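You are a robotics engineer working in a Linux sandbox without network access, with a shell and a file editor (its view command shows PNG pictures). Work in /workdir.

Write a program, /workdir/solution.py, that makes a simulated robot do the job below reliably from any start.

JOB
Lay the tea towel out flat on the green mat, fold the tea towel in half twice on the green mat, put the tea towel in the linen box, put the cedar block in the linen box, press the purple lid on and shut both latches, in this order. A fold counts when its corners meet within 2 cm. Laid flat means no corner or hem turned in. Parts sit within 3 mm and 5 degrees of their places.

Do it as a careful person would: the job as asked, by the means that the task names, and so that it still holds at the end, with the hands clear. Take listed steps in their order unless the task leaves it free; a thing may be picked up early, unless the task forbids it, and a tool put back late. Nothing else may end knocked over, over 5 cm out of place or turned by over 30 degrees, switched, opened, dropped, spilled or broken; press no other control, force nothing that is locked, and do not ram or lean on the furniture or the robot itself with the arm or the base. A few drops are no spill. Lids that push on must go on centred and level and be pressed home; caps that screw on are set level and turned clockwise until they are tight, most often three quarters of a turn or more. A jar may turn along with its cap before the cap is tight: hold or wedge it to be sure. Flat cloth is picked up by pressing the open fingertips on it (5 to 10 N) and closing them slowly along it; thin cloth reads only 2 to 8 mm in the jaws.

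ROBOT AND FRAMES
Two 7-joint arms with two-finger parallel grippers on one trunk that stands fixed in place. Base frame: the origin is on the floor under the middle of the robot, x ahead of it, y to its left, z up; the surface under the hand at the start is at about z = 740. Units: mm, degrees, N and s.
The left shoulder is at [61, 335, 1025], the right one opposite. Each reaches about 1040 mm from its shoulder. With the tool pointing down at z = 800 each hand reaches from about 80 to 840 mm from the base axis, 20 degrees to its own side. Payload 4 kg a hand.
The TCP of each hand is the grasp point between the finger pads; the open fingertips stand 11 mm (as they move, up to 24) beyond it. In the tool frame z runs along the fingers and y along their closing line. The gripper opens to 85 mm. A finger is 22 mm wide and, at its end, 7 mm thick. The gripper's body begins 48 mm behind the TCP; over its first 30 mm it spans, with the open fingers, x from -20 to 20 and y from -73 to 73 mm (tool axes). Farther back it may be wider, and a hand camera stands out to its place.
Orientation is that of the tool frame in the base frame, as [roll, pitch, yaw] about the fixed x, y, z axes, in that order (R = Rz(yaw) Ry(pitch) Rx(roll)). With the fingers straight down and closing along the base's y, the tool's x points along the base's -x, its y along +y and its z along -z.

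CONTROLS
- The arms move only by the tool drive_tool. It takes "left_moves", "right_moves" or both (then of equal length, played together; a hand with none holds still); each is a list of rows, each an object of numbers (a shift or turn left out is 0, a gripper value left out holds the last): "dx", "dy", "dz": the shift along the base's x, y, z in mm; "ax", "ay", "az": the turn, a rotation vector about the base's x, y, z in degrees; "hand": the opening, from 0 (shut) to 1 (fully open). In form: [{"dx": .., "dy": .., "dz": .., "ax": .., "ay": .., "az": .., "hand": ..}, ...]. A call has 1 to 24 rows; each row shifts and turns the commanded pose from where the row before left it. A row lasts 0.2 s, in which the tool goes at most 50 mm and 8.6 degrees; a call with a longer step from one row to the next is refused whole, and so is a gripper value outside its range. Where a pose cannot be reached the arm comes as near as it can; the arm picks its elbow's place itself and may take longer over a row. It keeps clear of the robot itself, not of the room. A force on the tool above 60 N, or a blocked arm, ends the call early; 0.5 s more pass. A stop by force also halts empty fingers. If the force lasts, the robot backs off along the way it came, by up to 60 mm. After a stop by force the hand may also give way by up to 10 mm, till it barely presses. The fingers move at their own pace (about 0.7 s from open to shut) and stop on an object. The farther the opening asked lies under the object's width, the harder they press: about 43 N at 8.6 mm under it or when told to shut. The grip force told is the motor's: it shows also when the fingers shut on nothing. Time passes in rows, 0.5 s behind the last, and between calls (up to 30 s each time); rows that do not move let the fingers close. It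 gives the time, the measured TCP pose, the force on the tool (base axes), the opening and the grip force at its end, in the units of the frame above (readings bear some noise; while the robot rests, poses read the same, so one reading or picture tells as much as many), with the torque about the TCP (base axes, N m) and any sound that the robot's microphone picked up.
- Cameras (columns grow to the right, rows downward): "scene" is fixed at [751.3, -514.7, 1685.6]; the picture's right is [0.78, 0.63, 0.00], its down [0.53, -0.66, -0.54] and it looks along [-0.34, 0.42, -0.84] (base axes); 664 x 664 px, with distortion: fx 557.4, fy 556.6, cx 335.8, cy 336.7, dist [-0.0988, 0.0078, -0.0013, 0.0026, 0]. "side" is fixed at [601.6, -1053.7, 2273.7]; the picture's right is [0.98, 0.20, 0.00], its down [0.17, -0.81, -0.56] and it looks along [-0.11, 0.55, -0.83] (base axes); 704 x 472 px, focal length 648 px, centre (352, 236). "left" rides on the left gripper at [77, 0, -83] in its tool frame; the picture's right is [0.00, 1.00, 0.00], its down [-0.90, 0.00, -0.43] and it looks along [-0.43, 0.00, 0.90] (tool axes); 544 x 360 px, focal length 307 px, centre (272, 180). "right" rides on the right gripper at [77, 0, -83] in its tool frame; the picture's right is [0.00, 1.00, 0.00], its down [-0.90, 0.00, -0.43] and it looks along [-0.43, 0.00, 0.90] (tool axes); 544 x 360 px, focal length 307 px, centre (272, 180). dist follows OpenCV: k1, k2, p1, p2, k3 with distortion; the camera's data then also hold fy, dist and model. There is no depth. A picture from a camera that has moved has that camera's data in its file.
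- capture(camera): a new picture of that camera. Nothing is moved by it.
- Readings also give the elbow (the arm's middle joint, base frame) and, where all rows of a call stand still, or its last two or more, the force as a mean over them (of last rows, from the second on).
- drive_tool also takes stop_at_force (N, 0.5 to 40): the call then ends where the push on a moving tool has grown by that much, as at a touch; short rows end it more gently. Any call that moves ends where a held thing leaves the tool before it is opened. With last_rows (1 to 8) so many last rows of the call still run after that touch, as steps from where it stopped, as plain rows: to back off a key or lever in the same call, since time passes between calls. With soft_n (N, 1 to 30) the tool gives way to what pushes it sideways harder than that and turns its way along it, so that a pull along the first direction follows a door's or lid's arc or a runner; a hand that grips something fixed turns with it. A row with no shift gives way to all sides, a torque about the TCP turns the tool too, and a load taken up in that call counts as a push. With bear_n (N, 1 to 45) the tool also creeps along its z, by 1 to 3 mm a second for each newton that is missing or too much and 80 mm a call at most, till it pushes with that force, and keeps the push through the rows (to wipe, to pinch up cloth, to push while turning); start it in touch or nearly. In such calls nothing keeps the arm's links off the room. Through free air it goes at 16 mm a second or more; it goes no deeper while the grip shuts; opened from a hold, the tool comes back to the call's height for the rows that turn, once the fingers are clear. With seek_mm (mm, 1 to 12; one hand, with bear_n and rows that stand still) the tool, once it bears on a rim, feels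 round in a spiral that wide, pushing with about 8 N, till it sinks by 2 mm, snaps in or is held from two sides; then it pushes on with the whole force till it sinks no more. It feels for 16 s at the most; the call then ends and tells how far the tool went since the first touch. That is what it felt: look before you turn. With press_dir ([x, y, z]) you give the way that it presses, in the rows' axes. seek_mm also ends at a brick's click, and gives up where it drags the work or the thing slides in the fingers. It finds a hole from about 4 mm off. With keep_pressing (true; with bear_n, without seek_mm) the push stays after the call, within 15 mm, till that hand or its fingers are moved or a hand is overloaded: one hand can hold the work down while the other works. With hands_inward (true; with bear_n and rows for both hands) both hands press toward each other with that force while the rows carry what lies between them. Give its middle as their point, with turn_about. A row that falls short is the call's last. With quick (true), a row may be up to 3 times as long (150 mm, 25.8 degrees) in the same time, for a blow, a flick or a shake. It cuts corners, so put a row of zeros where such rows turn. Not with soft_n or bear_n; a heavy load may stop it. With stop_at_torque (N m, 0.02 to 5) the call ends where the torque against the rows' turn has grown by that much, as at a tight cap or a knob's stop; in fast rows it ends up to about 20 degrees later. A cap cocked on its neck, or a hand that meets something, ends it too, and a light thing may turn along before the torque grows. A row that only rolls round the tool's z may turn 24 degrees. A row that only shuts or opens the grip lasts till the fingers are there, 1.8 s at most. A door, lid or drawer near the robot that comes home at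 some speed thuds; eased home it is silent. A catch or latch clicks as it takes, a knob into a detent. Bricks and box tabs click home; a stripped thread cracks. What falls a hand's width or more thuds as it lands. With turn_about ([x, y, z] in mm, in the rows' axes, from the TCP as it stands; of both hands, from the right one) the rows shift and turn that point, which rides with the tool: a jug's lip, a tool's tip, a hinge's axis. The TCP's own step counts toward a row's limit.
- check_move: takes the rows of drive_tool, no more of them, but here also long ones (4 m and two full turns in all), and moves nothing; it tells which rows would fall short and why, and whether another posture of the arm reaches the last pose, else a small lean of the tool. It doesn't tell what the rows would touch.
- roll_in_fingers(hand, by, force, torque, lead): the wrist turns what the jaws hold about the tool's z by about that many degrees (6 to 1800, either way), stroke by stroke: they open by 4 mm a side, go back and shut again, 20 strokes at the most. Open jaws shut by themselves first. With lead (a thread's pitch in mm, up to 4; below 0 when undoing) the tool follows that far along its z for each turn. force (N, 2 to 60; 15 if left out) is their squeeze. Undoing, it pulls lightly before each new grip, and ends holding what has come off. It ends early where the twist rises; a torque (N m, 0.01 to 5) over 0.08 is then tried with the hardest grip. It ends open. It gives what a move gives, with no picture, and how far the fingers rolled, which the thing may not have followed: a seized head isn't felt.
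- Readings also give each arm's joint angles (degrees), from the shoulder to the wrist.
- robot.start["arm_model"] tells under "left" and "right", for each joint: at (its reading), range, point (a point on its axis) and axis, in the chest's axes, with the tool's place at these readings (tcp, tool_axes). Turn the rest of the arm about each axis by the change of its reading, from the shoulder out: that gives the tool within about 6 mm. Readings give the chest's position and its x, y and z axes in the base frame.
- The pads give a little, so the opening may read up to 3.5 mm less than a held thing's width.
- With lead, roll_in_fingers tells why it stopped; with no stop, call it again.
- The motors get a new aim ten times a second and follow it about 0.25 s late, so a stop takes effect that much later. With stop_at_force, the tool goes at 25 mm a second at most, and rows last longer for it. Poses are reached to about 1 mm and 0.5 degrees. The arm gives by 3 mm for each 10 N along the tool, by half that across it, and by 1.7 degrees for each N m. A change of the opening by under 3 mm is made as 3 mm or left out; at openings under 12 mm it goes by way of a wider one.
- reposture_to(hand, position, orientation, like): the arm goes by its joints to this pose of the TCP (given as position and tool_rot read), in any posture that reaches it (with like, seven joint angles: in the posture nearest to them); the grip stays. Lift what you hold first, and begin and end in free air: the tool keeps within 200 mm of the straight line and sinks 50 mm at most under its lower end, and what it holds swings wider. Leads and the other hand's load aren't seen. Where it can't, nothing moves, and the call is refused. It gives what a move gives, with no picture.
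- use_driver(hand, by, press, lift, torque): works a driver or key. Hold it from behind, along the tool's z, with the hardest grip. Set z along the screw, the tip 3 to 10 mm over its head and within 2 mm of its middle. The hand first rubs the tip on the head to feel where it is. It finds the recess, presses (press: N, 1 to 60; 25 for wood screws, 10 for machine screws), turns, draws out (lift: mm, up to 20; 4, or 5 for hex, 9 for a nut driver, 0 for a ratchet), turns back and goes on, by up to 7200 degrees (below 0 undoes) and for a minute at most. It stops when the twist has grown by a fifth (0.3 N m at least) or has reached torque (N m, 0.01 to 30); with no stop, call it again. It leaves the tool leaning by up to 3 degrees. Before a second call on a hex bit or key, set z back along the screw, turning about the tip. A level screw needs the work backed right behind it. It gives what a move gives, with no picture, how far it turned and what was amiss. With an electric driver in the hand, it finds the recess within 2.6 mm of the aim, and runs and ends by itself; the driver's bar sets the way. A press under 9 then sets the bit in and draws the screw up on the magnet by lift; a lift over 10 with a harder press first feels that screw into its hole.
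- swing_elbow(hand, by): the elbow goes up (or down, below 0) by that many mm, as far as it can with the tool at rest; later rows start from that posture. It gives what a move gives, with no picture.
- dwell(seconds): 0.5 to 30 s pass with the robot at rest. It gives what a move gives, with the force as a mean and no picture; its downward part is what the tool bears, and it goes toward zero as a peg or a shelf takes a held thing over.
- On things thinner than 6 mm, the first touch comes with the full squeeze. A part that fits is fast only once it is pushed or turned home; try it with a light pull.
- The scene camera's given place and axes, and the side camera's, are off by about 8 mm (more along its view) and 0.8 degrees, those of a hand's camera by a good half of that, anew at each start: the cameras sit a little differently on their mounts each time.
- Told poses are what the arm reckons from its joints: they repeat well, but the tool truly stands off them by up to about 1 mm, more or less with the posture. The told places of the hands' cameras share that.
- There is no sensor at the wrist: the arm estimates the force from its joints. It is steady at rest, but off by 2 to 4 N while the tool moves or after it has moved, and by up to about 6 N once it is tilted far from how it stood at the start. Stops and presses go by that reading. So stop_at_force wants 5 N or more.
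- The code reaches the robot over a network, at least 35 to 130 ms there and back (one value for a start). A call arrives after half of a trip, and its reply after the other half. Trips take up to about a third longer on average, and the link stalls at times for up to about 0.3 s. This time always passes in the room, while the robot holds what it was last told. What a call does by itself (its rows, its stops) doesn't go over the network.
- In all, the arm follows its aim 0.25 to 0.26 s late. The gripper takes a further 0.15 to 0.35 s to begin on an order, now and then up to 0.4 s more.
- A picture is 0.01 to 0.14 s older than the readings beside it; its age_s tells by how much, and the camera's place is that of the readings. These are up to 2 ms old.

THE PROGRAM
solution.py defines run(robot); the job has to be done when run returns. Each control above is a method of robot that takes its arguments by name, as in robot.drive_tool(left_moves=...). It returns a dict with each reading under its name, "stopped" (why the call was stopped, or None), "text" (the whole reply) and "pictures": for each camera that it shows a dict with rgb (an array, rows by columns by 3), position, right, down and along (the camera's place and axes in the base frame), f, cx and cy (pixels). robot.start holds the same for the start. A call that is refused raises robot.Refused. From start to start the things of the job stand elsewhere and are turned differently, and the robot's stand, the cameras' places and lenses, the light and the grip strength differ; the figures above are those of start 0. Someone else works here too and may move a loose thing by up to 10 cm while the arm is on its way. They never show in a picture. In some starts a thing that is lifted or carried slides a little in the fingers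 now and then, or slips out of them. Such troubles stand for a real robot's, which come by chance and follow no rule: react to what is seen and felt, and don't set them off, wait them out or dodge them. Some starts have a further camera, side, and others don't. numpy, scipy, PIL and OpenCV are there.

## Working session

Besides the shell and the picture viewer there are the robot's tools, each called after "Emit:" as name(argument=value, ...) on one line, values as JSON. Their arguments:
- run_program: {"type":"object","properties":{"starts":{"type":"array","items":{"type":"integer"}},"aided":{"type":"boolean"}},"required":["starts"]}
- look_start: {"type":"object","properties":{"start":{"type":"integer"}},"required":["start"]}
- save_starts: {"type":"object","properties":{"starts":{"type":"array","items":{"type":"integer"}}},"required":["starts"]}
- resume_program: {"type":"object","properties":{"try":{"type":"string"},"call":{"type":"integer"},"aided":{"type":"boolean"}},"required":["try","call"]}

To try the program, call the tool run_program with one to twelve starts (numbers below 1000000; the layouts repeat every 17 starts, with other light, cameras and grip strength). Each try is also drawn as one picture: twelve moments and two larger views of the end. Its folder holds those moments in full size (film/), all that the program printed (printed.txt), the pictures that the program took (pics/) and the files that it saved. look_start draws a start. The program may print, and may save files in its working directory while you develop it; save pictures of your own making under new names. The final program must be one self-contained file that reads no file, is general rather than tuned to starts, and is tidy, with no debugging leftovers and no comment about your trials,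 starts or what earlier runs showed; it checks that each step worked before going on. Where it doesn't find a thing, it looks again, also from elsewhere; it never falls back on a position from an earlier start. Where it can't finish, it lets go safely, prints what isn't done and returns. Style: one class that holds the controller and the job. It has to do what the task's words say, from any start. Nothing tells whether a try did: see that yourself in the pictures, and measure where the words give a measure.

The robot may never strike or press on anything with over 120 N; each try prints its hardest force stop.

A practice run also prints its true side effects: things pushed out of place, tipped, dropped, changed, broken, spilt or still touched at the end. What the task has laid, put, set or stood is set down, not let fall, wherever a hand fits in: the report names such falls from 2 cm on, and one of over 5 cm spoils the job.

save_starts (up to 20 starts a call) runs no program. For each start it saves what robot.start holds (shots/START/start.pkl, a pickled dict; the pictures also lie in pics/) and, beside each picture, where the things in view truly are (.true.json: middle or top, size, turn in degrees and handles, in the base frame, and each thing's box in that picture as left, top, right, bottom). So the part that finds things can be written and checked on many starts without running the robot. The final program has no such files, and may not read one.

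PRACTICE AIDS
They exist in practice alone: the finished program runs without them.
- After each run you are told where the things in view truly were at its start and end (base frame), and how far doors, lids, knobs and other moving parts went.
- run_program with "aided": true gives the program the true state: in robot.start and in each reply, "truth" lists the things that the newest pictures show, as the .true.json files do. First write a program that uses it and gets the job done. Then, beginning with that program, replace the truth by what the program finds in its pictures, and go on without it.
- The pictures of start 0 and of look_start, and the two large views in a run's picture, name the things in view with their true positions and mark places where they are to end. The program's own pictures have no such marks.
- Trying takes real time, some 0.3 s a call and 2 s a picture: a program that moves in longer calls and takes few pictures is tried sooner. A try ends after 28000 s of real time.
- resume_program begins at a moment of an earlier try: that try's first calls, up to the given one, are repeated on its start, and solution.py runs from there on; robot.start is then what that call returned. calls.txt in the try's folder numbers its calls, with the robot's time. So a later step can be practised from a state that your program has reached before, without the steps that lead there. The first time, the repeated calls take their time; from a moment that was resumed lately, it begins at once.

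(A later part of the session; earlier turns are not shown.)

```bash
cd /workdir; cat > show_starts.py <<'E'
import pickle, json, glob, numpy as np, cv2, sys
for s in range(17):
    d=pickle.load(open(f'shots/{s}/start.pkl','rb'))
    th={}
    for f in sorted(glob.glob(f'shots/{s}/pics/*.true.json')):
        for t in json.load(open(f))['things']:
            th.setdefault((t['name'],'top' in t),t)
    print('==',s,list(d['pictures']),d['left_position'],d['right_position'],d['chest position'],d['pictures']['scene']['position'], d['pictures']['scene']['rgb'].shape)
    for k,t in th.items():
        t={a:b for a,b in t.items() if a not in('box','name','tilt','moves','shut_open')}
        print('  ',k[0],t)
E
python3 show_starts.py
```

```text
== 0 ['scene', 'right', 'left', 'side'] [443.0, 123.0, 1104.9] [404.0, -219.6, 1111.4] [-0.0, -0.0, 1024.8] [ 751.3 -514.7 1685.6] (664, 664, 3)
   tea towel {'centre': [700.0, -63.0, 762.0], 'corners': [[611.0, -100.0, 769.0], [682.0, -189.0, 742.0], [816.0, -41.0, 741.0], [710.0, 43.0, 741.0]], 'top_z': 811.0, 'own_corners': [[757.0, 39.0, 742.0], [650.0, -60.0, 741.0], [682.0, -189.0, 742.0], [801.0, -45.0, 741.0]], 'lies_open': 0.24}
   green mat {'top': [390.0, -20.0, 743.0], 'size': [450.0, 320.0], 'yaw': -90.0}
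   linen box {'top': [425.0, -368.0, 744.0], 'size': [232.0, 170.0], 'yaw': -180.0}
   cedar block {'centre': [664.0, 218.0, 749.0], 'size': [50.0, 30.0, 18.0], 'yaw': -156.0, 'foot_top_z': [740.0, 758.0]}
   linen box lid {'centre': [390.0, 338.0, 749.0], 'size': [290.0, 220.0, 19.0], 'yaw': -180.0, 'foot_top_z': [740.0, 759.0]}
   linen box {'centre': [425.0, -368.0, 775.0], 'size': [282.0, 212.0, 70.0], 'yaw': -180.0, 'foot_top_z': [740.0, 810.0]}
   linen box right latch {'centre': [262.0, -368.0, 784.0], 'handles': [[256.0, -368.0, 779.0]], 'axis': [0.0, -1.0, 0.0], 'pivot': [277.0, -368.0, 790.0], 'now': 118.0}
   linen box left latch {'centre': [589.0, -368.0, 784.0], 'handles': [[594.0, -368.0, 779.0]], 'axis': [0.0, 1.0, 0.0], 'pivot': [573.0, -368.0, 790.0], 'now': 118.0}
   tennis ball {'centre': [656.0, -239.0, 778.0], 'size': [66.0, 66.0, 66.0], 'yaw': 125.0, 'foot_top_z': [745.0, 811.0]}
   ball dish {'centre': [656.0, -239.0, 755.0], 'size': [92.0, 92.0, 30.0], 'yaw': -55.0, 'foot_top_z': [740.0, 770.0]}
== 1 ['scene', 'right', 'left', 'side'] [470.8, 271.6, 1015.4] [426.9, -170.6, 1077.6] [-0.0, 0.1, 1024.9] [  763.3 -1391.1  1818.4] (664, 664, 3)
   tea towel {'centre': [680.0, -32.0, 763.0], 'corners': [[604.0, -66.0, 758.0], [683.0, -141.0, 748.0], [768.0, 44.0, 744.0], [644.0, 66.0, 741.0]], 'top_z': 812.0, 'own_corners': [[689.0, 81.0, 742.0], [627.0, -49.0, 741.0], [682.0, -138.0, 741.0], [767.0, 14.0, 742.0]], 'lies_open': 0.2}
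   green mat {'top': [440.0, 30.0, 743.0], 'size': [450.0, 320.0], 'yaw': -90.0}
   linen box {'top': [475.0, -318.0, 744.0], 'size': [232.0, 170.0], 'yaw': -180.0}
   cedar block {'centre': [641.0, 254.0, 749.0], 'size': [50.0, 30.0, 18.0], 'yaw': -107.0, 'foot_top_z': [740.0, 758.0]}
   linen box lid {'centre': [440.0, 388.0, 749.0], 'size': [290.0, 220.0, 19.0], 'yaw': -180.0, 'foot_top_z': [740.0, 759.0]}
   linen box {'centre': [475.0, -318.0, 775.0], 'size': [282.0, 212.0, 70.0], 'yaw': -180.0, 'foot_top_z': [740.0, 810.0]}
   linen box right latch {'centre': [312.0, -318.0, 784.0], 'handles': [[306.0, -318.0, 779.0]], 'axis': [0.0, -1.0, 0.0], 'pivot': [327.0, -318.0, 790.0], 'now': 118.0}
   linen box left latch {'centre': [639.0, -318.0, 784.0], 'handles': [[644.0, -318.0, 779.0]], 'axis': [0.0, 1.0, 0.0], 'pivot': [623.0, -318.0, 790.0], 'now': 118.0}
   tennis ball {'centre': [700.0, -206.0, 778.0], 'size': [66.0, 66.0, 66.0], 'yaw': 95.0, 'foot_top_z': [745.0, 811.0]}
   ball dish {'centre': [700.0, -206.0, 755.0], 'size': [92.0, 92.0, 30.0], 'yaw': -85.0, 'foot_top_z': [740.0, 770.0]}
== 2 ['scene', 'right', 'left', 'side'] [485.7, 244.4, 1019.3] [440.2, -131.5, 1112.3] [0.1, -0.1, 1024.6] [ 744.3 -520.7 1665.8] (664, 664, 3)
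   tea towel {'centre': [727.0, -22.0, 760.0], 'corners': [[645.0, -39.0, 749.0], [683.0, -144.0, 741.0], [844.0, 28.0, 741.0], [772.0, 93.0, 742.0]], 'top_z': 801.0, 'own_corners': [[772.0, 93.0, 742.0], [671.0, -14.0, 742.0], [683.0, -144.0, 741.0], [844.0, 28.0, 741.0]], 'lies_open': 0.24}
   green mat {'top': [440.0, 30.0, 743.0], 'size': [450.0, 320.0], 'yaw': -90.0}
   linen box {'top': [475.0, -318.0, 744.0], 'size': [232.0, 170.0], 'yaw': -180.0}
   cedar block {'centre': [697.0, 237.0, 749.0], 'size': [50.0, 30.0, 18.0], 'yaw': -26.0, 'foot_top_z': [740.0, 758.0]}
   linen box lid {'centre': [440.0, 388.0, 749.0], 'size': [290.0, 220.0, 19.0], 'yaw': -180.0, 'foot_top_z': [740.0, 759.0]}
   linen box {'centre': [475.0, -318.0, 775.0], 'size': [282.0, 212.0, 70.0], 'yaw': -180.0, 'foot_top_z': [740.0, 810.0]}
   linen box right latch {'centre': [312.0, -318.0, 784.0], 'handles': [[306.0, -318.0, 779.0]], 'axis': [0.0, -1.0, 0.0], 'pivot': [327.0, -318.0, 790.0], 'now': 118.0}
   linen box left latch {'centre': [639.0, -318.0, 784.0], 'handles': [[644.0, -318.0, 779.0]], 'axis': [0.0, 1.0, 0.0], 'pivot': [623.0, -318.0, 790.0], 'now': 118.0}
   tennis ball {'centre': [699.0, -259.0, 778.0], 'size': [66.0, 66.0, 66.0], 'yaw': 104.0, 'foot_top_z': [745.0, 811.0]}
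== 3 ['scene', 'right', 'left', 'side'] [499.0, 216.5, 1010.8] [479.6, -256.2, 1015.1] [0.1, 0.0, 1024.8] [ 749.8 -753.4 1448.7] (664, 664, 3)
   tea towel {'centre': [712.0, -70.0, 765.0], 'corners': [[645.0, -121.0, 756.0], [725.0, -192.0, 754.0], [804.0, -33.0, 759.0], [715.0, 52.0, 742.0]], 'top_z': 812.0, 'own_corners': [[715.0, 52.0, 742.0], [656.0, -86.0, 742.0], [730.0, -184.0, 741.0], [749.0, 6.0, 741.0]], 'lies_open': 0.21}
   green mat {'top': [390.0, -20.0, 743.0], 'size': [450.0, 320.0], 'yaw': -90.0}
   linen box {'top': [425.0, -368.0, 744.0], 'size': [232.0, 170.0], 'yaw': -180.0}
   cedar block {'centre': [678.0, 266.0, 749.0], 'size': [50.0, 30.0, 18.0], 'yaw': -152.0, 'foot_top_z': [740.0, 758.0]}
   linen box lid {'centre': [390.0, 338.0, 749.0], 'size': [290.0, 220.0, 19.0], 'yaw': -180.0, 'foot_top_z': [740.0, 759.0]}
   linen box {'centre': [425.0, -368.0, 775.0], 'size': [282.0, 212.0, 70.0], 'yaw': -180.0, 'foot_top_z': [740.0, 810.0]}
   linen box left latch {'centre': [589.0, -368.0, 784.0], 'handles': [[594.0, -368.0, 779.0]], 'axis': [0.0, 1.0, 0.0], 'pivot': [573.0, -368.0, 790.0], 'now': 118.0}
   tennis ball {'centre': [688.0, -258.0, 778.0], 'size': [66.0, 66.0, 66.0], 'yaw': 61.0, 'foot_top_z': [745.0, 811.0]}
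   linen box right latch {'centre': [262.0, -368.0, 784.0], 'handles': [[256.0, -368.0, 779.0]], 'axis': [0.0, -1.0, 0.0], 'pivot': [277.0, -368.0, 790.0], 'now': 118.0}
   ball dish {'centre': [688.0, -258.0, 755.0], 'size': [92.0, 92.0, 30.0], 'yaw': -119.0, 'foot_top_z': [740.0, 770.0]}
== 4 ['scene', 'right', 'left', 'side'] [504.3, 203.1, 1020.6] [444.2, -118.9, 1091.1] [0.1, 0.1, 1024.9] [ 759.2  530.9 1700.7] (664, 664, 3)
   tea towel {'centre': [728.0, 49.0, 762.0], 'corners': [[651.0, 13.0, 756.0], [698.0, -61.0, 741.0], [803.0, 128.0, 763.0], [715.0, 146.0, 741.0]], 'top_z': 817.0, 'own_corners': [[764.0, 155.0, 741.0], [674.0, 38.0, 742.0], [698.0, -61.0, 741.0], [778.0, 96.0, 742.0]], 'lies_open': 0.18}
   green mat {'top': [390.0, 30.0, 743.0], 'size': [450.0, 320.0], 'yaw': -90.0}
   linen box {'top': [425.0, -318.0, 744.0], 'size': [232.0, 170.0], 'yaw': 180.0}
   cedar block {'centre': [720.0, 334.0, 749.0], 'size': [50.0, 30.0, 18.0], 'yaw': -77.0, 'foot_top_z': [740.0, 758.0]}
   linen box lid {'centre': [390.0, 388.0, 749.0], 'size': [290.0, 220.0, 19.0], 'yaw': 180.0, 'foot_top_z': [740.0, 759.0]}
   linen box {'centre': [425.0, -318.0, 775.0], 'size': [282.0, 212.0, 70.0], 'yaw': 180.0, 'foot_top_z': [740.0, 810.0]}
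   linen box left latch {'centre': [588.0, -318.0, 784.0], 'handles': [[594.0, -318.0, 779.0]], 'axis': [0.0, 1.0, 0.0], 'pivot': [573.0, -318.0, 790.0], 'now': 118.0}
   linen box right latch {'centre': [262.0, -318.0, 784.0], 'handles': [[256.0, -318.0, 779.0]], 'axis': [0.0, -1.0, 0.0], 'pivot': [277.0, -318.0, 790.0], 'now': 118.0}
   tennis ball {'centre': [703.0, -185.0, 778.0], 'size': [66.0, 66.0, 66.0], 'yaw': 106.0, 'foot_top_z': [745.0, 811.0]}
   ball dish {'centre': [703.0, -185.0, 755.0], 'size': [92.0, 92.0, 30.0], 'yaw': -74.0, 'foot_top_z': [740.0, 770.0]}
== 5 ['scene', 'right', 'left', 'side'] [298.6, 584.1, 1101.7] [509.4, -188.7, 1011.6] [-0.2, -0.1, 1025.0] [ 815.8 -753.9 1425.9] (664, 664, 3)
   tea towel {'centre': [771.0, -15.0, 762.0], 'corners': [[732.0, -111.0, 747.0], [832.0, -111.0, 758.0], [860.0, 47.0, 745.0], [732.0, 114.0, 742.0]], 'top_z': 808.0, 'own_corners': [[732.0, 114.0, 742.0], [717.0, -35.0, 741.0], [834.0, -85.0, 741.0], [838.0, 52.0, 741.0]], 'lies_open': 0.23}
   green mat {'top': [490.0, 30.0, 743.0], 'size': [450.0, 320.0], 'yaw': -90.0}
   linen box {'top': [525.0, -318.0, 744.0], 'size': [232.0, 170.0], 'yaw': 180.0}
   cedar block {'centre': [746.0, 441.0, 749.0], 'size': [50.0, 30.0, 18.0], 'yaw': -73.0, 'foot_top_z': [740.0, 758.0]}
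   linen box lid {'centre': [490.0, 388.0, 749.0], 'size': [290.0, 220.0, 19.0], 'yaw': 180.0, 'foot_top_z': [740.0, 759.0]}
   linen box {'centre': [525.0, -318.0, 775.0], 'size': [282.0, 212.0, 70.0], 'yaw': 180.0, 'foot_top_z': [740.0, 810.0]}
   linen box right latch {'centre': [362.0, -318.0, 784.0], 'handles': [[356.0, -318.0, 779.0]], 'axis': [0.0, -1.0, 0.0], 'pivot': [377.0, -318.0, 790.0], 'now': 118.0}
   linen box left latch {'centre': [688.0, -318.0, 784.0], 'handles': [[694.0, -318.0, 779.0]], 'axis': [0.0, 1.0, 0.0], 'pivot': [673.0, -318.0, 790.0], 'now': 118.0}
   tennis ball {'centre': [750.0, -274.0, 778.0], 'size': [66.0, 66.0, 66.0], 'yaw': 108.0, 'foot_top_z': [745.0, 811.0]}
   ball dish {'centre': [750.0, -274.0, 755.0], 'size': [92.0, 92.0, 30.0], 'yaw': -72.0, 'foot_top_z': [740.0, 770.0]}
   pawn {'centre': [495.0, 777.0, 760.0], 'size': [20.0, 20.0, 41.0], 'yaw': -83.0, 'foot_top_z': [740.0, 781.0]}
== 6 ['scene', 'right', 'left', 'side'] [448.7, 98.9, 1094.6] [486.1, -243.9, 1054.1] [-0.1, -0.1, 1024.9] [ 669.9  825.5 1408.6] (664, 664, 3)
   tea towel {'centre': [680.0, -46.0, 761.0], 'corners': [[601.0, -68.0, 754.0], [647.0, -157.0, 754.0], [792.0, -27.0, 754.0], [699.0, 62.0, 741.0]], 'top_z': 806.0, 'own_corners': [[730.0, 59.0, 742.0], [624.0, -48.0, 741.0], [655.0, -152.0, 741.0], [780.0, -15.0, 741.0]], 'lies_open': 0.22}
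   green mat {'top': [390.0, -20.0, 743.0], 'size': [450.0, 320.0], 'yaw': -90.0}
   linen box {'top': [425.0, -368.0, 744.0], 'size': [232.0, 170.0], 'yaw': -180.0}
   cedar block {'centre': [782.0, 122.0, 749.0], 'size': [50.0, 30.0, 18.0], 'yaw': 177.0, 'foot_top_z': [740.0, 758.0]}
   linen box lid {'centre': [390.0, 338.0, 749.0], 'size': [290.0, 220.0, 19.0], 'yaw': -180.0, 'foot_top_z': [740.0, 759.0]}
   linen box left latch {'centre': [589.0, -368.0, 784.0], 'handles': [[594.0, -368.0, 779.0]], 'axis': [0.0, 1.0, 0.0], 'pivot': [573.0, -368.0, 790.0], 'now': 118.0}
   linen box {'centre': [425.0, -368.0, 775.0], 'size': [282.0, 212.0, 70.0], 'yaw': -180.0, 'foot_top_z': [740.0, 810.0]}
   tennis ball {'centre': [650.0, -253.0, 778.0], 'size': [66.0, 66.0, 66.0], 'yaw': 85.0, 'foot_top_z': [745.0, 811.0]}
   ball dish {'centre': [650.0, -253.0, 755.0], 'size': [92.0, 92.0, 30.0], 'yaw': -95.0, 'foot_top_z': [740.0, 770.0]}
   linen box right latch {'centre': [262.0, -368.0, 784.0], 'handles': [[256.0, -368.0, 779.0]], 'axis': [0.0, -1.0, 0.0], 'pivot': [277.0, -368.0, 790.0], 'now': 118.0}
== 7 ['scene', 'right', 'left', 'side'] [432.4, 155.8, 1101.6] [423.1, -181.1, 1109.3] [-0.1, -0.1, 1024.8] [ 766.8  494.6 1689.2] (664, 664, 3)
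   tea towel {'centre': [682.0, -51.0, 761.0], 'corners': [[623.0, -115.0, 765.0], [721.0, -180.0, 741.0], [779.0, 17.0, 741.0], [666.0, 73.0, 742.0]], 'top_z': 819.0, 'own_corners': [[666.0, 73.0, 742.0], [637.0, -73.0, 741.0], [721.0, -180.0, 741.0], [779.0, 17.0, 741.0]], 'lies_open': 0.25}
   green mat {'top': [390.0, -20.0, 743.0], 'size': [450.0, 320.0], 'yaw': -90.0}
   linen box {'top': [425.0, -368.0, 744.0], 'size': [232.0, 170.0], 'yaw': -180.0}
   cedar block {'centre': [571.0, 340.0, 749.0], 'size': [50.0, 30.0, 18.0], 'yaw': -98.0, 'foot_top_z': [740.0, 758.0]}
   linen box lid {'centre': [390.0, 338.0, 749.0], 'size': [290.0, 220.0, 19.0], 'yaw': -180.0, 'foot_top_z': [740.0, 759.0]}
   linen box {'centre': [425.0, -368.0, 775.0], 'size': [282.0, 212.0, 70.0], 'yaw': -180.0, 'foot_top_z': [740.0, 810.0]}
   linen box right latch {'centre': [262.0, -368.0, 784.0], 'handles': [[256.0, -368.0, 779.0]], 'axis': [0.0, -1.0, 0.0], 'pivot': [277.0, -368.0, 790.0], 'now': 118.0}
   linen box left latch {'centre': [589.0, -368.0, 784.0], 'handles': [[594.0, -368.0, 779.0]], 'axis': [0.0, 1.0, 0.0], 'pivot': [573.0, -368.0, 790.0], 'now': 118.0}
   tennis ball {'centre': [667.0, -262.0, 778.0], 'size': [66.0, 66.0, 66.0], 'yaw': 104.0, 'foot_top_z': [745.0, 811.0]}
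   ball dish {'centre': [667.0, -262.0, 755.0], 'size': [92.0, 92.0, 30.0], 'yaw': -76.0, 'foot_top_z': [740.0, 770.0]}
== 8 ['scene', 'right', 'left', 'side'] [420.3, 636.4, 1043.1] [409.8, -208.4, 1091.6] [0.1, 0.2, 1024.8] [ 487.4  714.7 1738.2] (664, 664, 3)
   tea towel {'centre': [728.0, -6.0, 761.0], 'corners': [[660.0, -60.0, 774.0], [741.0, -135.0, 741.0], [831.0, 37.0, 752.0], [729.0, 116.0, 741.0]], 'top_z': 809.0, 'own_corners': [[729.0, 116.0, 741.0], [679.0, -24.0, 741.0], [741.0, -135.0, 741.0], [809.0, 41.0, 741.0]], 'lies_open': 0.24}
   green mat {'top': [440.0, -20.0, 743.0], 'size': [450.0, 320.0], 'yaw': -90.0}
   linen box {'top': [475.0, -368.0, 744.0], 'size': [232.0, 170.0], 'yaw': -180.0}
   cedar block {'centre': [841.0, 236.0, 749.0], 'size': [50.0, 30.0, 18.0], 'yaw': 114.0, 'foot_top_z': [740.0, 758.0]}
   linen box lid {'centre': [440.0, 338.0, 749.0], 'size': [290.0, 220.0, 19.0], 'yaw': -180.0, 'foot_top_z': [740.0, 759.0]}
   pawn {'centre': [445.0, 727.0, 760.0], 'size': [20.0, 20.0, 41.0], 'yaw': -83.0, 'foot_top_z': [740.0, 781.0]}
   die {'centre': [502.0, 727.0, 751.0], 'size': [22.0, 22.0, 22.0], 'yaw': -85.0, 'foot_top_z': [740.0, 762.0]}
   counter tub {'centre': [502.0, 783.0, 757.0], 'size': [27.0, 27.0, 34.0], 'yaw': -92.0, 'foot_top_z': [740.0, 774.0]}
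   dice shaker {'centre': [565.0, 727.0, 760.0], 'size': [34.0, 34.0, 40.0], 'yaw': -87.0, 'foot_top_z': [740.0, 780.0]}
   linen box right latch {'centre': [312.0, -368.0, 784.0], 'handles': [[306.0, -368.0, 779.0]], 'axis': [0.0, -1.0, 0.0], 'pivot': [327.0, -368.0, 790.0], 'now': 118.0}
   card pack {'centre': [562.0, 815.0, 761.0], 'size': [62.0, 16.0, 42.0], 'yaw': -94.0, 'foot_top_z': [740.0, 782.0]}
   linen box {'centre': [475.0, -368.0, 775.0], 'size': [282.0, 212.0, 70.0], 'yaw': -180.0, 'foot_top_z': [740.0, 810.0]}
   sand timer {'centre': [562.0, 895.0, 761.0], 'size': [24.0, 24.0, 42.0], 'yaw': -86.0, 'foot_top_z': [740.0, 782.0]}
== 9 ['scene', 'right', 'left', 'side'] [415.8, 196.9, 1101.0] [407.7, -213.6, 1106.4] [-0.0, -0.1, 1024.7] [  613.2 -1108.   1616.9] (664, 664, 3)
   tea towel {'centre': [688.0, -49.0, 761.0], 'corners': [[594.0, -77.0, 769.0], [662.0, -180.0, 741.0], [808.0, -26.0, 749.0], [698.0, 56.0, 743.0]], 'top_z': 814.0, 'own_corners': [[744.0, 52.0, 742.0], [634.0, -41.0, 741.0], [675.0, -171.0, 741.0], [787.0, -7.0, 741.0]], 'lies_open': 0.25}
   green mat {'top': [390.0, -20.0, 743.0], 'size': [450.0, 320.0], 'yaw': -90.0}
   linen box {'top': [425.0, -368.0, 744.0], 'size': [232.0, 170.0], 'yaw': -180.0}
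   cedar block {'centre': [697.0, 321.0, 749.0], 'size': [50.0, 30.0, 18.0], 'yaw': -44.0, 'foot_top_z': [740.0, 758.0]}
   linen box lid {'centre': [390.0, 338.0, 749.0], 'size': [290.0, 220.0, 19.0], 'yaw': -180.0, 'foot_top_z': [740.0, 759.0]}
   linen box {'centre': [425.0, -368.0, 775.0], 'size': [282.0, 212.0, 70.0], 'yaw': -180.0, 'foot_top_z': [740.0, 810.0]}
   linen box right latch {'centre': [262.0, -368.0, 784.0], 'handles': [[256.0, -368.0, 779.0]], 'axis': [0.0, -1.0, 0.0], 'pivot': [277.0, -368.0, 790.0], 'now': 118.0}
   linen box left latch {'centre': [589.0, -368.0, 784.0], 'handles': [[594.0, -368.0, 779.0]], 'axis': [0.0, 1.0, 0.0], 'pivot': [573.0, -368.0, 790.0], 'now': 118.0}
   tennis ball {'centre': [664.0, -299.0, 778.0], 'size': [66.0, 66.0, 66.0], 'yaw': 114.0, 'foot_top_z': [745.0, 811.0]}
   ball dish {'centre': [664.0, -299.0, 755.0], 'size': [92.0, 92.0, 30.0], 'yaw': -66.0, 'foot_top_z': [740.0, 770.0]}
== 10 ['scene', 'right', 'left', 'side'] [515.9, 169.3, 1034.7] [483.2, -248.7, 1035.2] [-0.0, 0.1, 1025.0] [ 533.8 -823.5 1424.4] (664, 664, 3)
   tea towel {'centre': [670.0, -5.0, 764.0], 'corners': [[601.0, -53.0, 782.0], [665.0, -136.0, 741.0], [769.0, 36.0, 741.0], [673.0, 114.0, 741.0]], 'top_z': 819.0, 'own_corners': [[673.0, 114.0, 741.0], [617.0, -29.0, 741.0], [665.0, -136.0, 741.0], [753.0, 62.0, 741.0]], 'lies_open': 0.24}
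   green mat {'top': [390.0, -20.0, 743.0], 'size': [450.0, 320.0], 'yaw': -90.0}
   linen box {'top': [425.0, -368.0, 744.0], 'size': [232.0, 170.0], 'yaw': -180.0}
   cedar block {'centre': [642.0, 279.0, 749.0], 'size': [50.0, 30.0, 18.0], 'yaw': 56.0, 'foot_top_z': [740.0, 758.0]}
   linen box lid {'centre': [390.0, 338.0, 749.0], 'size': [290.0, 220.0, 19.0], 'yaw': -180.0, 'foot_top_z': [740.0, 759.0]}
   linen box {'centre': [425.0, -368.0, 775.0], 'size': [282.0, 212.0, 70.0], 'yaw': -180.0, 'foot_top_z': [740.0, 810.0]}
   linen box left latch {'centre': [589.0, -368.0, 784.0], 'handles': [[594.0, -368.0, 779.0]], 'axis': [0.0, 1.0, 0.0], 'pivot': [573.0, -368.0, 790.0], 'now': 118.0}
   tennis ball {'centre': [672.0, -289.0, 778.0], 'size': [66.0, 66.0, 66.0], 'yaw': 64.0, 'foot_top_z': [745.0, 811.0]}
   ball dish {'centre': [672.0, -289.0, 755.0], 'size': [92.0, 92.0, 30.0], 'yaw': -116.0, 'foot_top_z': [740.0, 770.0]}
   linen box right latch {'centre': [262.0, -368.0, 784.0], 'handles': [[256.0, -368.0, 779.0]], 'axis': [0.0, -1.0, 0.0], 'pivot': [277.0, -368.0, 790.0], 'now': 118.0}
== 11 ['scene', 'right', 'left', 'side'] [426.3, 172.5, 1085.9] [497.3, -220.0, 1019.0] [-0.0, 0.2, 1024.6] [ 687.9 -517.9 1696.3] (664, 664, 3)
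   tea towel {'centre': [798.0, 42.0, 761.0], 'corners': [[728.0, -19.0, 764.0], [820.0, -85.0, 748.0], [903.0, 103.0, 741.0], [778.0, 145.0, 741.0]], 'top_z': 815.0, 'own_corners': [[824.0, 157.0, 742.0], [753.0, 31.0, 741.0], [829.0, -73.0, 741.0], [903.0, 103.0, 741.0]], 'lies_open': 0.22}
   green mat {'top': [490.0, 30.0, 743.0], 'size': [450.0, 320.0], 'yaw': -90.0}
   linen box {'top': [525.0, -318.0, 744.0], 'size': [232.0, 170.0], 'yaw': 180.0}
   cedar block {'centre': [710.0, 303.0, 749.0], 'size': [50.0, 30.0, 18.0], 'yaw': -112.0, 'foot_top_z': [740.0, 758.0]}
   linen box lid {'centre': [490.0, 388.0, 749.0], 'size': [290.0, 220.0, 19.0], 'yaw': 180.0, 'foot_top_z': [740.0, 759.0]}
   linen box {'centre': [525.0, -318.0, 775.0], 'size': [282.0, 212.0, 70.0], 'yaw': 180.0, 'foot_top_z': [740.0, 810.0]}
   linen box right latch {'centre': [362.0, -318.0, 784.0], 'handles': [[356.0, -318.0, 779.0]], 'axis': [0.0, -1.0, 0.0], 'pivot': [377.0, -318.0, 790.0], 'now': 118.0}
   linen box left latch {'centre': [688.0, -318.0, 784.0], 'handles': [[694.0, -318.0, 779.0]], 'axis': [0.0, 1.0, 0.0], 'pivot': [673.0, -318.0, 790.0], 'now': 118.0}
   tennis ball {'centre': [760.0, -161.0, 778.0], 'size': [66.0, 66.0, 66.0], 'yaw': 82.0, 'foot_top_z': [745.0, 811.0]}
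   ball dish {'centre': [760.0, -161.0, 755.0], 'size': [92.0, 92.0, 30.0], 'yaw': -98.0, 'foot_top_z': [740.0, 770.0]}
== 12 ['scene', 'right', 'left', 'side'] [424.8, 175.1, 1081.8] [503.4, -205.7, 1040.3] [0.0, 0.1, 1024.8] [ 314.3  773.8 1549.4] (664, 664, 3)
   tea towel {'centre': [658.0, 52.0, 763.0], 'corners': [[591.0, 1.0, 767.0], [672.0, -77.0, 741.0], [758.0, 109.0, 744.0], [638.0, 179.0, 742.0]], 'top_z': 812.0, 'own_corners': [[638.0, 179.0, 742.0], [605.0, 30.0, 741.0], [683.0, -66.0, 741.0], [743.0, 110.0, 741.0]], 'lies_open': 0.24}
   green mat {'top': [390.0, 30.0, 743.0], 'size': [450.0, 320.0], 'yaw': -90.0}
   linen box {'top': [425.0, -318.0, 744.0], 'size': [232.0, 170.0], 'yaw': -180.0}
   cedar block {'centre': [586.0, 323.0, 749.0], 'size': [50.0, 30.0, 18.0], 'yaw': -42.0, 'foot_top_z': [740.0, 758.0]}
   linen box lid {'centre': [390.0, 388.0, 749.0], 'size': [290.0, 220.0, 19.0], 'yaw': -180.0, 'foot_top_z': [740.0, 759.0]}
   linen box left latch {'centre': [589.0, -318.0, 784.0], 'handles': [[594.0, -318.0, 779.0]], 'axis': [0.0, 1.0, 0.0], 'pivot': [573.0, -318.0, 790.0], 'now': 118.0}
   linen box {'centre': [425.0, -318.0, 775.0], 'size': [282.0, 212.0, 70.0], 'yaw': -180.0, 'foot_top_z': [740.0, 810.0]}
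   tennis ball {'centre': [676.0, -207.0, 778.0], 'size': [66.0, 66.0, 66.0], 'yaw': 59.0, 'foot_top_z': [745.0, 811.0]}
   ball dish {'centre': [676.0, -207.0, 755.0], 'size': [92.0, 92.0, 30.0], 'yaw': -121.0, 'foot_top_z': [740.0, 770.0]}
   linen box right latch {'centre': [262.0, -318.0, 784.0], 'handles': [[256.0, -318.0, 779.0]], 'axis': [0.0, -1.0, 0.0], 'pivot': [277.0, -318.0, 790.0], 'now': 118.0}
== 13 ['scene', 'right', 'left', 'side'] [331.3, 548.5, 1088.4] [494.6, -225.8, 1049.6] [-0.0, -0.0, 1024.8] [ 711.1  600.5 1700.9] (664, 664, 3)
   tea towel {'centre': [646.0, -45.0, 760.0], 'corners': [[576.0, -107.0, 775.0], [674.0, -171.0, 757.0], [740.0, 25.0, 756.0], [613.0, 58.0, 745.0]], 'top_z': 815.0, 'own_corners': [[657.0, 72.0, 742.0], [591.0, -55.0, 741.0], [674.0, -171.0, 741.0], [701.0, 29.0, 741.0]], 'lies_open': 0.25}
   green mat {'top': [390.0, -20.0, 743.0], 'size': [450.0, 320.0], 'yaw': -90.0}
   linen box {'top': [425.0, -368.0, 744.0], 'size': [232.0, 170.0], 'yaw': -180.0}
   cedar block {'centre': [726.0, 128.0, 749.0], 'size': [50.0, 30.0, 18.0], 'yaw': -56.0, 'foot_top_z': [740.0, 758.0]}
   linen box lid {'centre': [390.0, 338.0, 749.0], 'size': [290.0, 220.0, 19.0], 'yaw': -180.0, 'foot_top_z': [740.0, 759.0]}
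   linen box left latch {'centre': [589.0, -368.0, 784.0], 'handles': [[594.0, -368.0, 779.0]], 'axis': [0.0, 1.0, 0.0], 'pivot': [573.0, -368.0, 790.0], 'now': 118.0}
   linen box {'centre': [425.0, -368.0, 775.0], 'size': [282.0, 212.0, 70.0], 'yaw': -180.0, 'foot_top_z': [740.0, 810.0]}
   tennis ball {'centre': [693.0, -222.0, 778.0], 'size': [66.0, 66.0, 66.0], 'yaw': 79.0, 'foot_top_z': [745.0, 811.0]}
   ball dish {'centre': [693.0, -222.0, 755.0], 'size': [92.0, 92.0, 30.0], 'yaw': -101.0, 'foot_top_z': [740.0, 770.0]}
   linen box right latch {'centre': [262.0, -368.0, 784.0], 'handles': [[256.0, -368.0, 779.0]], 'axis': [0.0, -1.0, 0.0], 'pivot': [277.0, -368.0, 790.0], 'now': 118.0}
   pawn {'centre': [395.0, 727.0, 760.0], 'size': [20.0, 20.0, 41.0], 'yaw': -83.0, 'foot_top_z': [740.0, 781.0]}
   die {'centre': [452.0, 727.0, 751.0], 'size': [22.0, 22.0, 22.0], 'yaw': -85.0, 'foot_top_z': [740.0, 762.0]}
   dice shaker {'centre': [515.0, 727.0, 760.0], 'size': [34.0, 34.0, 40.0], 'yaw': -87.0, 'foot_top_z': [740.0, 780.0]}
   counter tub {'centre': [452.0, 783.0, 757.0], 'size': [27.0, 27.0, 34.0], 'yaw': -92.0, 'foot_top_z': [740.0, 774.0]}
== 14 ['scene', 'right', 'left', 'side'] [443.8, 121.2, 1042.6] [424.4, -175.6, 1063.4] [0.1, 0.1, 1025.0] [ 696.9  740.4 1523.4] (664, 664, 3)
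   tea towel {'centre': [794.0, -31.0, 763.0], 'corners': [[745.0, -92.0, 774.0], [829.0, -145.0, 741.0], [879.0, 37.0, 751.0], [759.0, 87.0, 741.0]], 'top_z': 813.0, 'own_corners': [[759.0, 87.0, 741.0], [748.0, -57.0, 742.0], [829.0, -145.0, 741.0], [855.0, 42.0, 741.0]], 'lies_open': 0.21}
   green mat {'top': [490.0, -20.0, 743.0], 'size': [450.0, 320.0], 'yaw': -90.0}
   linen box {'top': [525.0, -368.0, 744.0], 'size': [232.0, 170.0], 'yaw': -180.0}
   cedar block {'centre': [682.0, 319.0, 749.0], 'size': [50.0, 30.0, 18.0], 'yaw': 175.0, 'foot_top_z': [740.0, 758.0]}
   linen box lid {'centre': [490.0, 338.0, 749.0], 'size': [290.0, 220.0, 19.0], 'yaw': -180.0, 'foot_top_z': [740.0, 759.0]}
   linen box right latch {'centre': [362.0, -368.0, 784.0], 'handles': [[356.0, -368.0, 779.0]], 'axis': [0.0, -1.0, 0.0], 'pivot': [377.0, -368.0, 790.0], 'now': 118.0}
   linen box {'centre': [525.0, -368.0, 775.0], 'size': [282.0, 212.0, 70.0], 'yaw': -180.0, 'foot_top_z': [740.0, 810.0]}
   linen box left latch {'centre': [689.0, -368.0, 784.0], 'handles': [[694.0, -368.0, 779.0]], 'axis': [0.0, 1.0, 0.0], 'pivot': [673.0, -368.0, 790.0], 'now': 118.0}
== 15 ['scene', 'right', 'left', 'side'] [509.6, 188.9, 1043.3] [479.1, -256.9, 1082.4] [-0.1, -0.1, 1024.7] [ 774.  -469.4 1705.1] (664, 664, 3)
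   tea towel {'centre': [728.0, -29.0, 763.0], 'corners': [[640.0, -53.0, 778.0], [707.0, -153.0, 741.0], [849.0, -16.0, 750.0], [778.0, 82.0, 741.0]], 'top_z': 821.0, 'own_corners': [[778.0, 82.0, 741.0], [676.0, -26.0, 741.0], [721.0, -145.0, 741.0], [842.0, -6.0, 741.0]], 'lies_open': 0.25}
   green mat {'top': [390.0, -20.0, 743.0], 'size': [450.0, 320.0], 'yaw': -90.0}
   linen box {'top': [425.0, -368.0, 744.0], 'size': [232.0, 170.0], 'yaw': -180.0}
   cedar block {'centre': [693.0, 212.0, 749.0], 'size': [50.0, 30.0, 18.0], 'yaw': -49.0, 'foot_top_z': [740.0, 758.0]}
   linen box lid {'centre': [390.0, 338.0, 749.0], 'size': [290.0, 220.0, 19.0], 'yaw': -180.0, 'foot_top_z': [740.0, 759.0]}
   linen box {'centre': [425.0, -368.0, 775.0], 'size': [282.0, 212.0, 70.0], 'yaw': -180.0, 'foot_top_z': [740.0, 810.0]}
   linen box left latch {'centre': [589.0, -368.0, 784.0], 'handles': [[594.0, -368.0, 779.0]], 'axis': [0.0, 1.0, 0.0], 'pivot': [573.0, -368.0, 790.0], 'now': 118.0}
   tennis ball {'centre': [685.0, -281.0, 778.0], 'size': [66.0, 66.0, 66.0], 'yaw': 82.0, 'foot_top_z': [745.0, 811.0]}
   linen box right latch {'centre': [262.0, -368.0, 784.0], 'handles': [[256.0, -368.0, 779.0]], 'axis': [0.0, -1.0, 0.0], 'pivot': [277.0, -368.0, 790.0], 'now': 118.0}
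   ball dish {'centre': [685.0, -281.0, 755.0], 'size': [92.0, 92.0, 30.0], 'yaw': -98.0, 'foot_top_z': [740.0, 770.0]}
== 16 ['scene', 'right', 'left', 'side'] [310.7, 572.1, 1060.8] [513.2, -180.7, 1018.2] [-0.1, 0.1, 1024.8] [ 335.9  899.9 1969.3] (664, 664, 3)
   tea towel {'centre': [701.0, 41.0, 760.0], 'corners': [[671.0, -82.0, 744.0], [728.0, -61.0, 741.0], [811.0, 99.0, 746.0], [666.0, 144.0, 745.0]], 'top_z': 814.0, 'own_corners': [[709.0, 160.0, 741.0], [646.0, 36.0, 741.0], [686.0, -75.0, 741.0], [786.0, 116.0, 741.0]], 'lies_open': 0.26}
   green mat {'top': [440.0, 30.0, 743.0], 'size': [450.0, 320.0], 'yaw': -90.0}
   linen box {'top': [475.0, -318.0, 744.0], 'size': [232.0, 170.0], 'yaw': 180.0}
   cedar block {'centre': [792.0, 166.0, 749.0], 'size': [50.0, 30.0, 18.0], 'yaw': -175.0, 'foot_top_z': [740.0, 758.0]}
   linen box lid {'centre': [440.0, 388.0, 749.0], 'size': [290.0, 220.0, 19.0], 'yaw': 180.0, 'foot_top_z': [740.0, 759.0]}
   linen box {'centre': [475.0, -318.0, 775.0], 'size': [282.0, 212.0, 70.0], 'yaw': 180.0, 'foot_top_z': [740.0, 810.0]}
   linen box left latch {'centre': [638.0, -318.0, 784.0], 'handles': [[644.0, -318.0, 779.0]], 'axis': [0.0, 1.0, 0.0], 'pivot': [623.0, -318.0, 790.0], 'now': 118.0}
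   tennis ball {'centre': [690.0, -233.0, 778.0], 'size': [66.0, 66.0, 66.0], 'yaw': 100.0, 'foot_top_z': [745.0, 811.0]}
   ball dish {'centre': [690.0, -233.0, 755.0], 'size': [92.0, 92.0, 30.0], 'yaw': -80.0, 'foot_top_z': [740.0, 770.0]}
   linen box right latch {'centre': [312.0, -318.0, 784.0], 'handles': [[306.0, -318.0, 779.0]], 'axis': [0.0, -1.0, 0.0], 'pivot': [327.0, -318.0, 790.0], 'now': 118.0}
   pawn {'centre': [445.0, 777.0, 760.0], 'size': [20.0, 20.0, 41.0], 'yaw': -83.0, 'foot_top_z': [740.0, 781.0]}
   die {'centre': [502.0, 777.0, 751.0], 'size': [22.0, 22.0, 22.0], 'yaw': -85.0, 'foot_top_z': [740.0, 762.0]}
   counter tub {'centre': [502.0, 833.0, 757.0], 'size': [27.0, 27.0, 34.0], 'yaw': -92.0, 'foot_top_z': [740.0, 774.0]}
   dice shaker {'centre': [565.0, 777.0, 760.0], 'size': [34.0, 34.0, 40.0], 'yaw': -87.0, 'foot_top_z': [740.0, 780.0]}
```

```bash
cd /workdir; mkdir -p v; python3 -c "
import pickle,numpy as np,cv2
ims=[]
for s in range(17):
    d=pickle.load(open(f'shots/{s}/start.pkl','rb'))
    im=d['pictures']['scene']['rgb'][:,:,::-1].copy()
    im=cv2.resize(im,(600,600))
    cv2.putText(im,str(s),(10,30),0,1,(0,255,255),2)
    ims.append(im)
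ims.append(ims[0]*0)
for k in range(3):
    a=ims[k*6:k*6+6]
    cv2.imwrite(f'v/sc{k}.png',np.vstack([np.hstack(a[:3]),np.hstack(a[3:])]))
"
```

```text
(no output)
```

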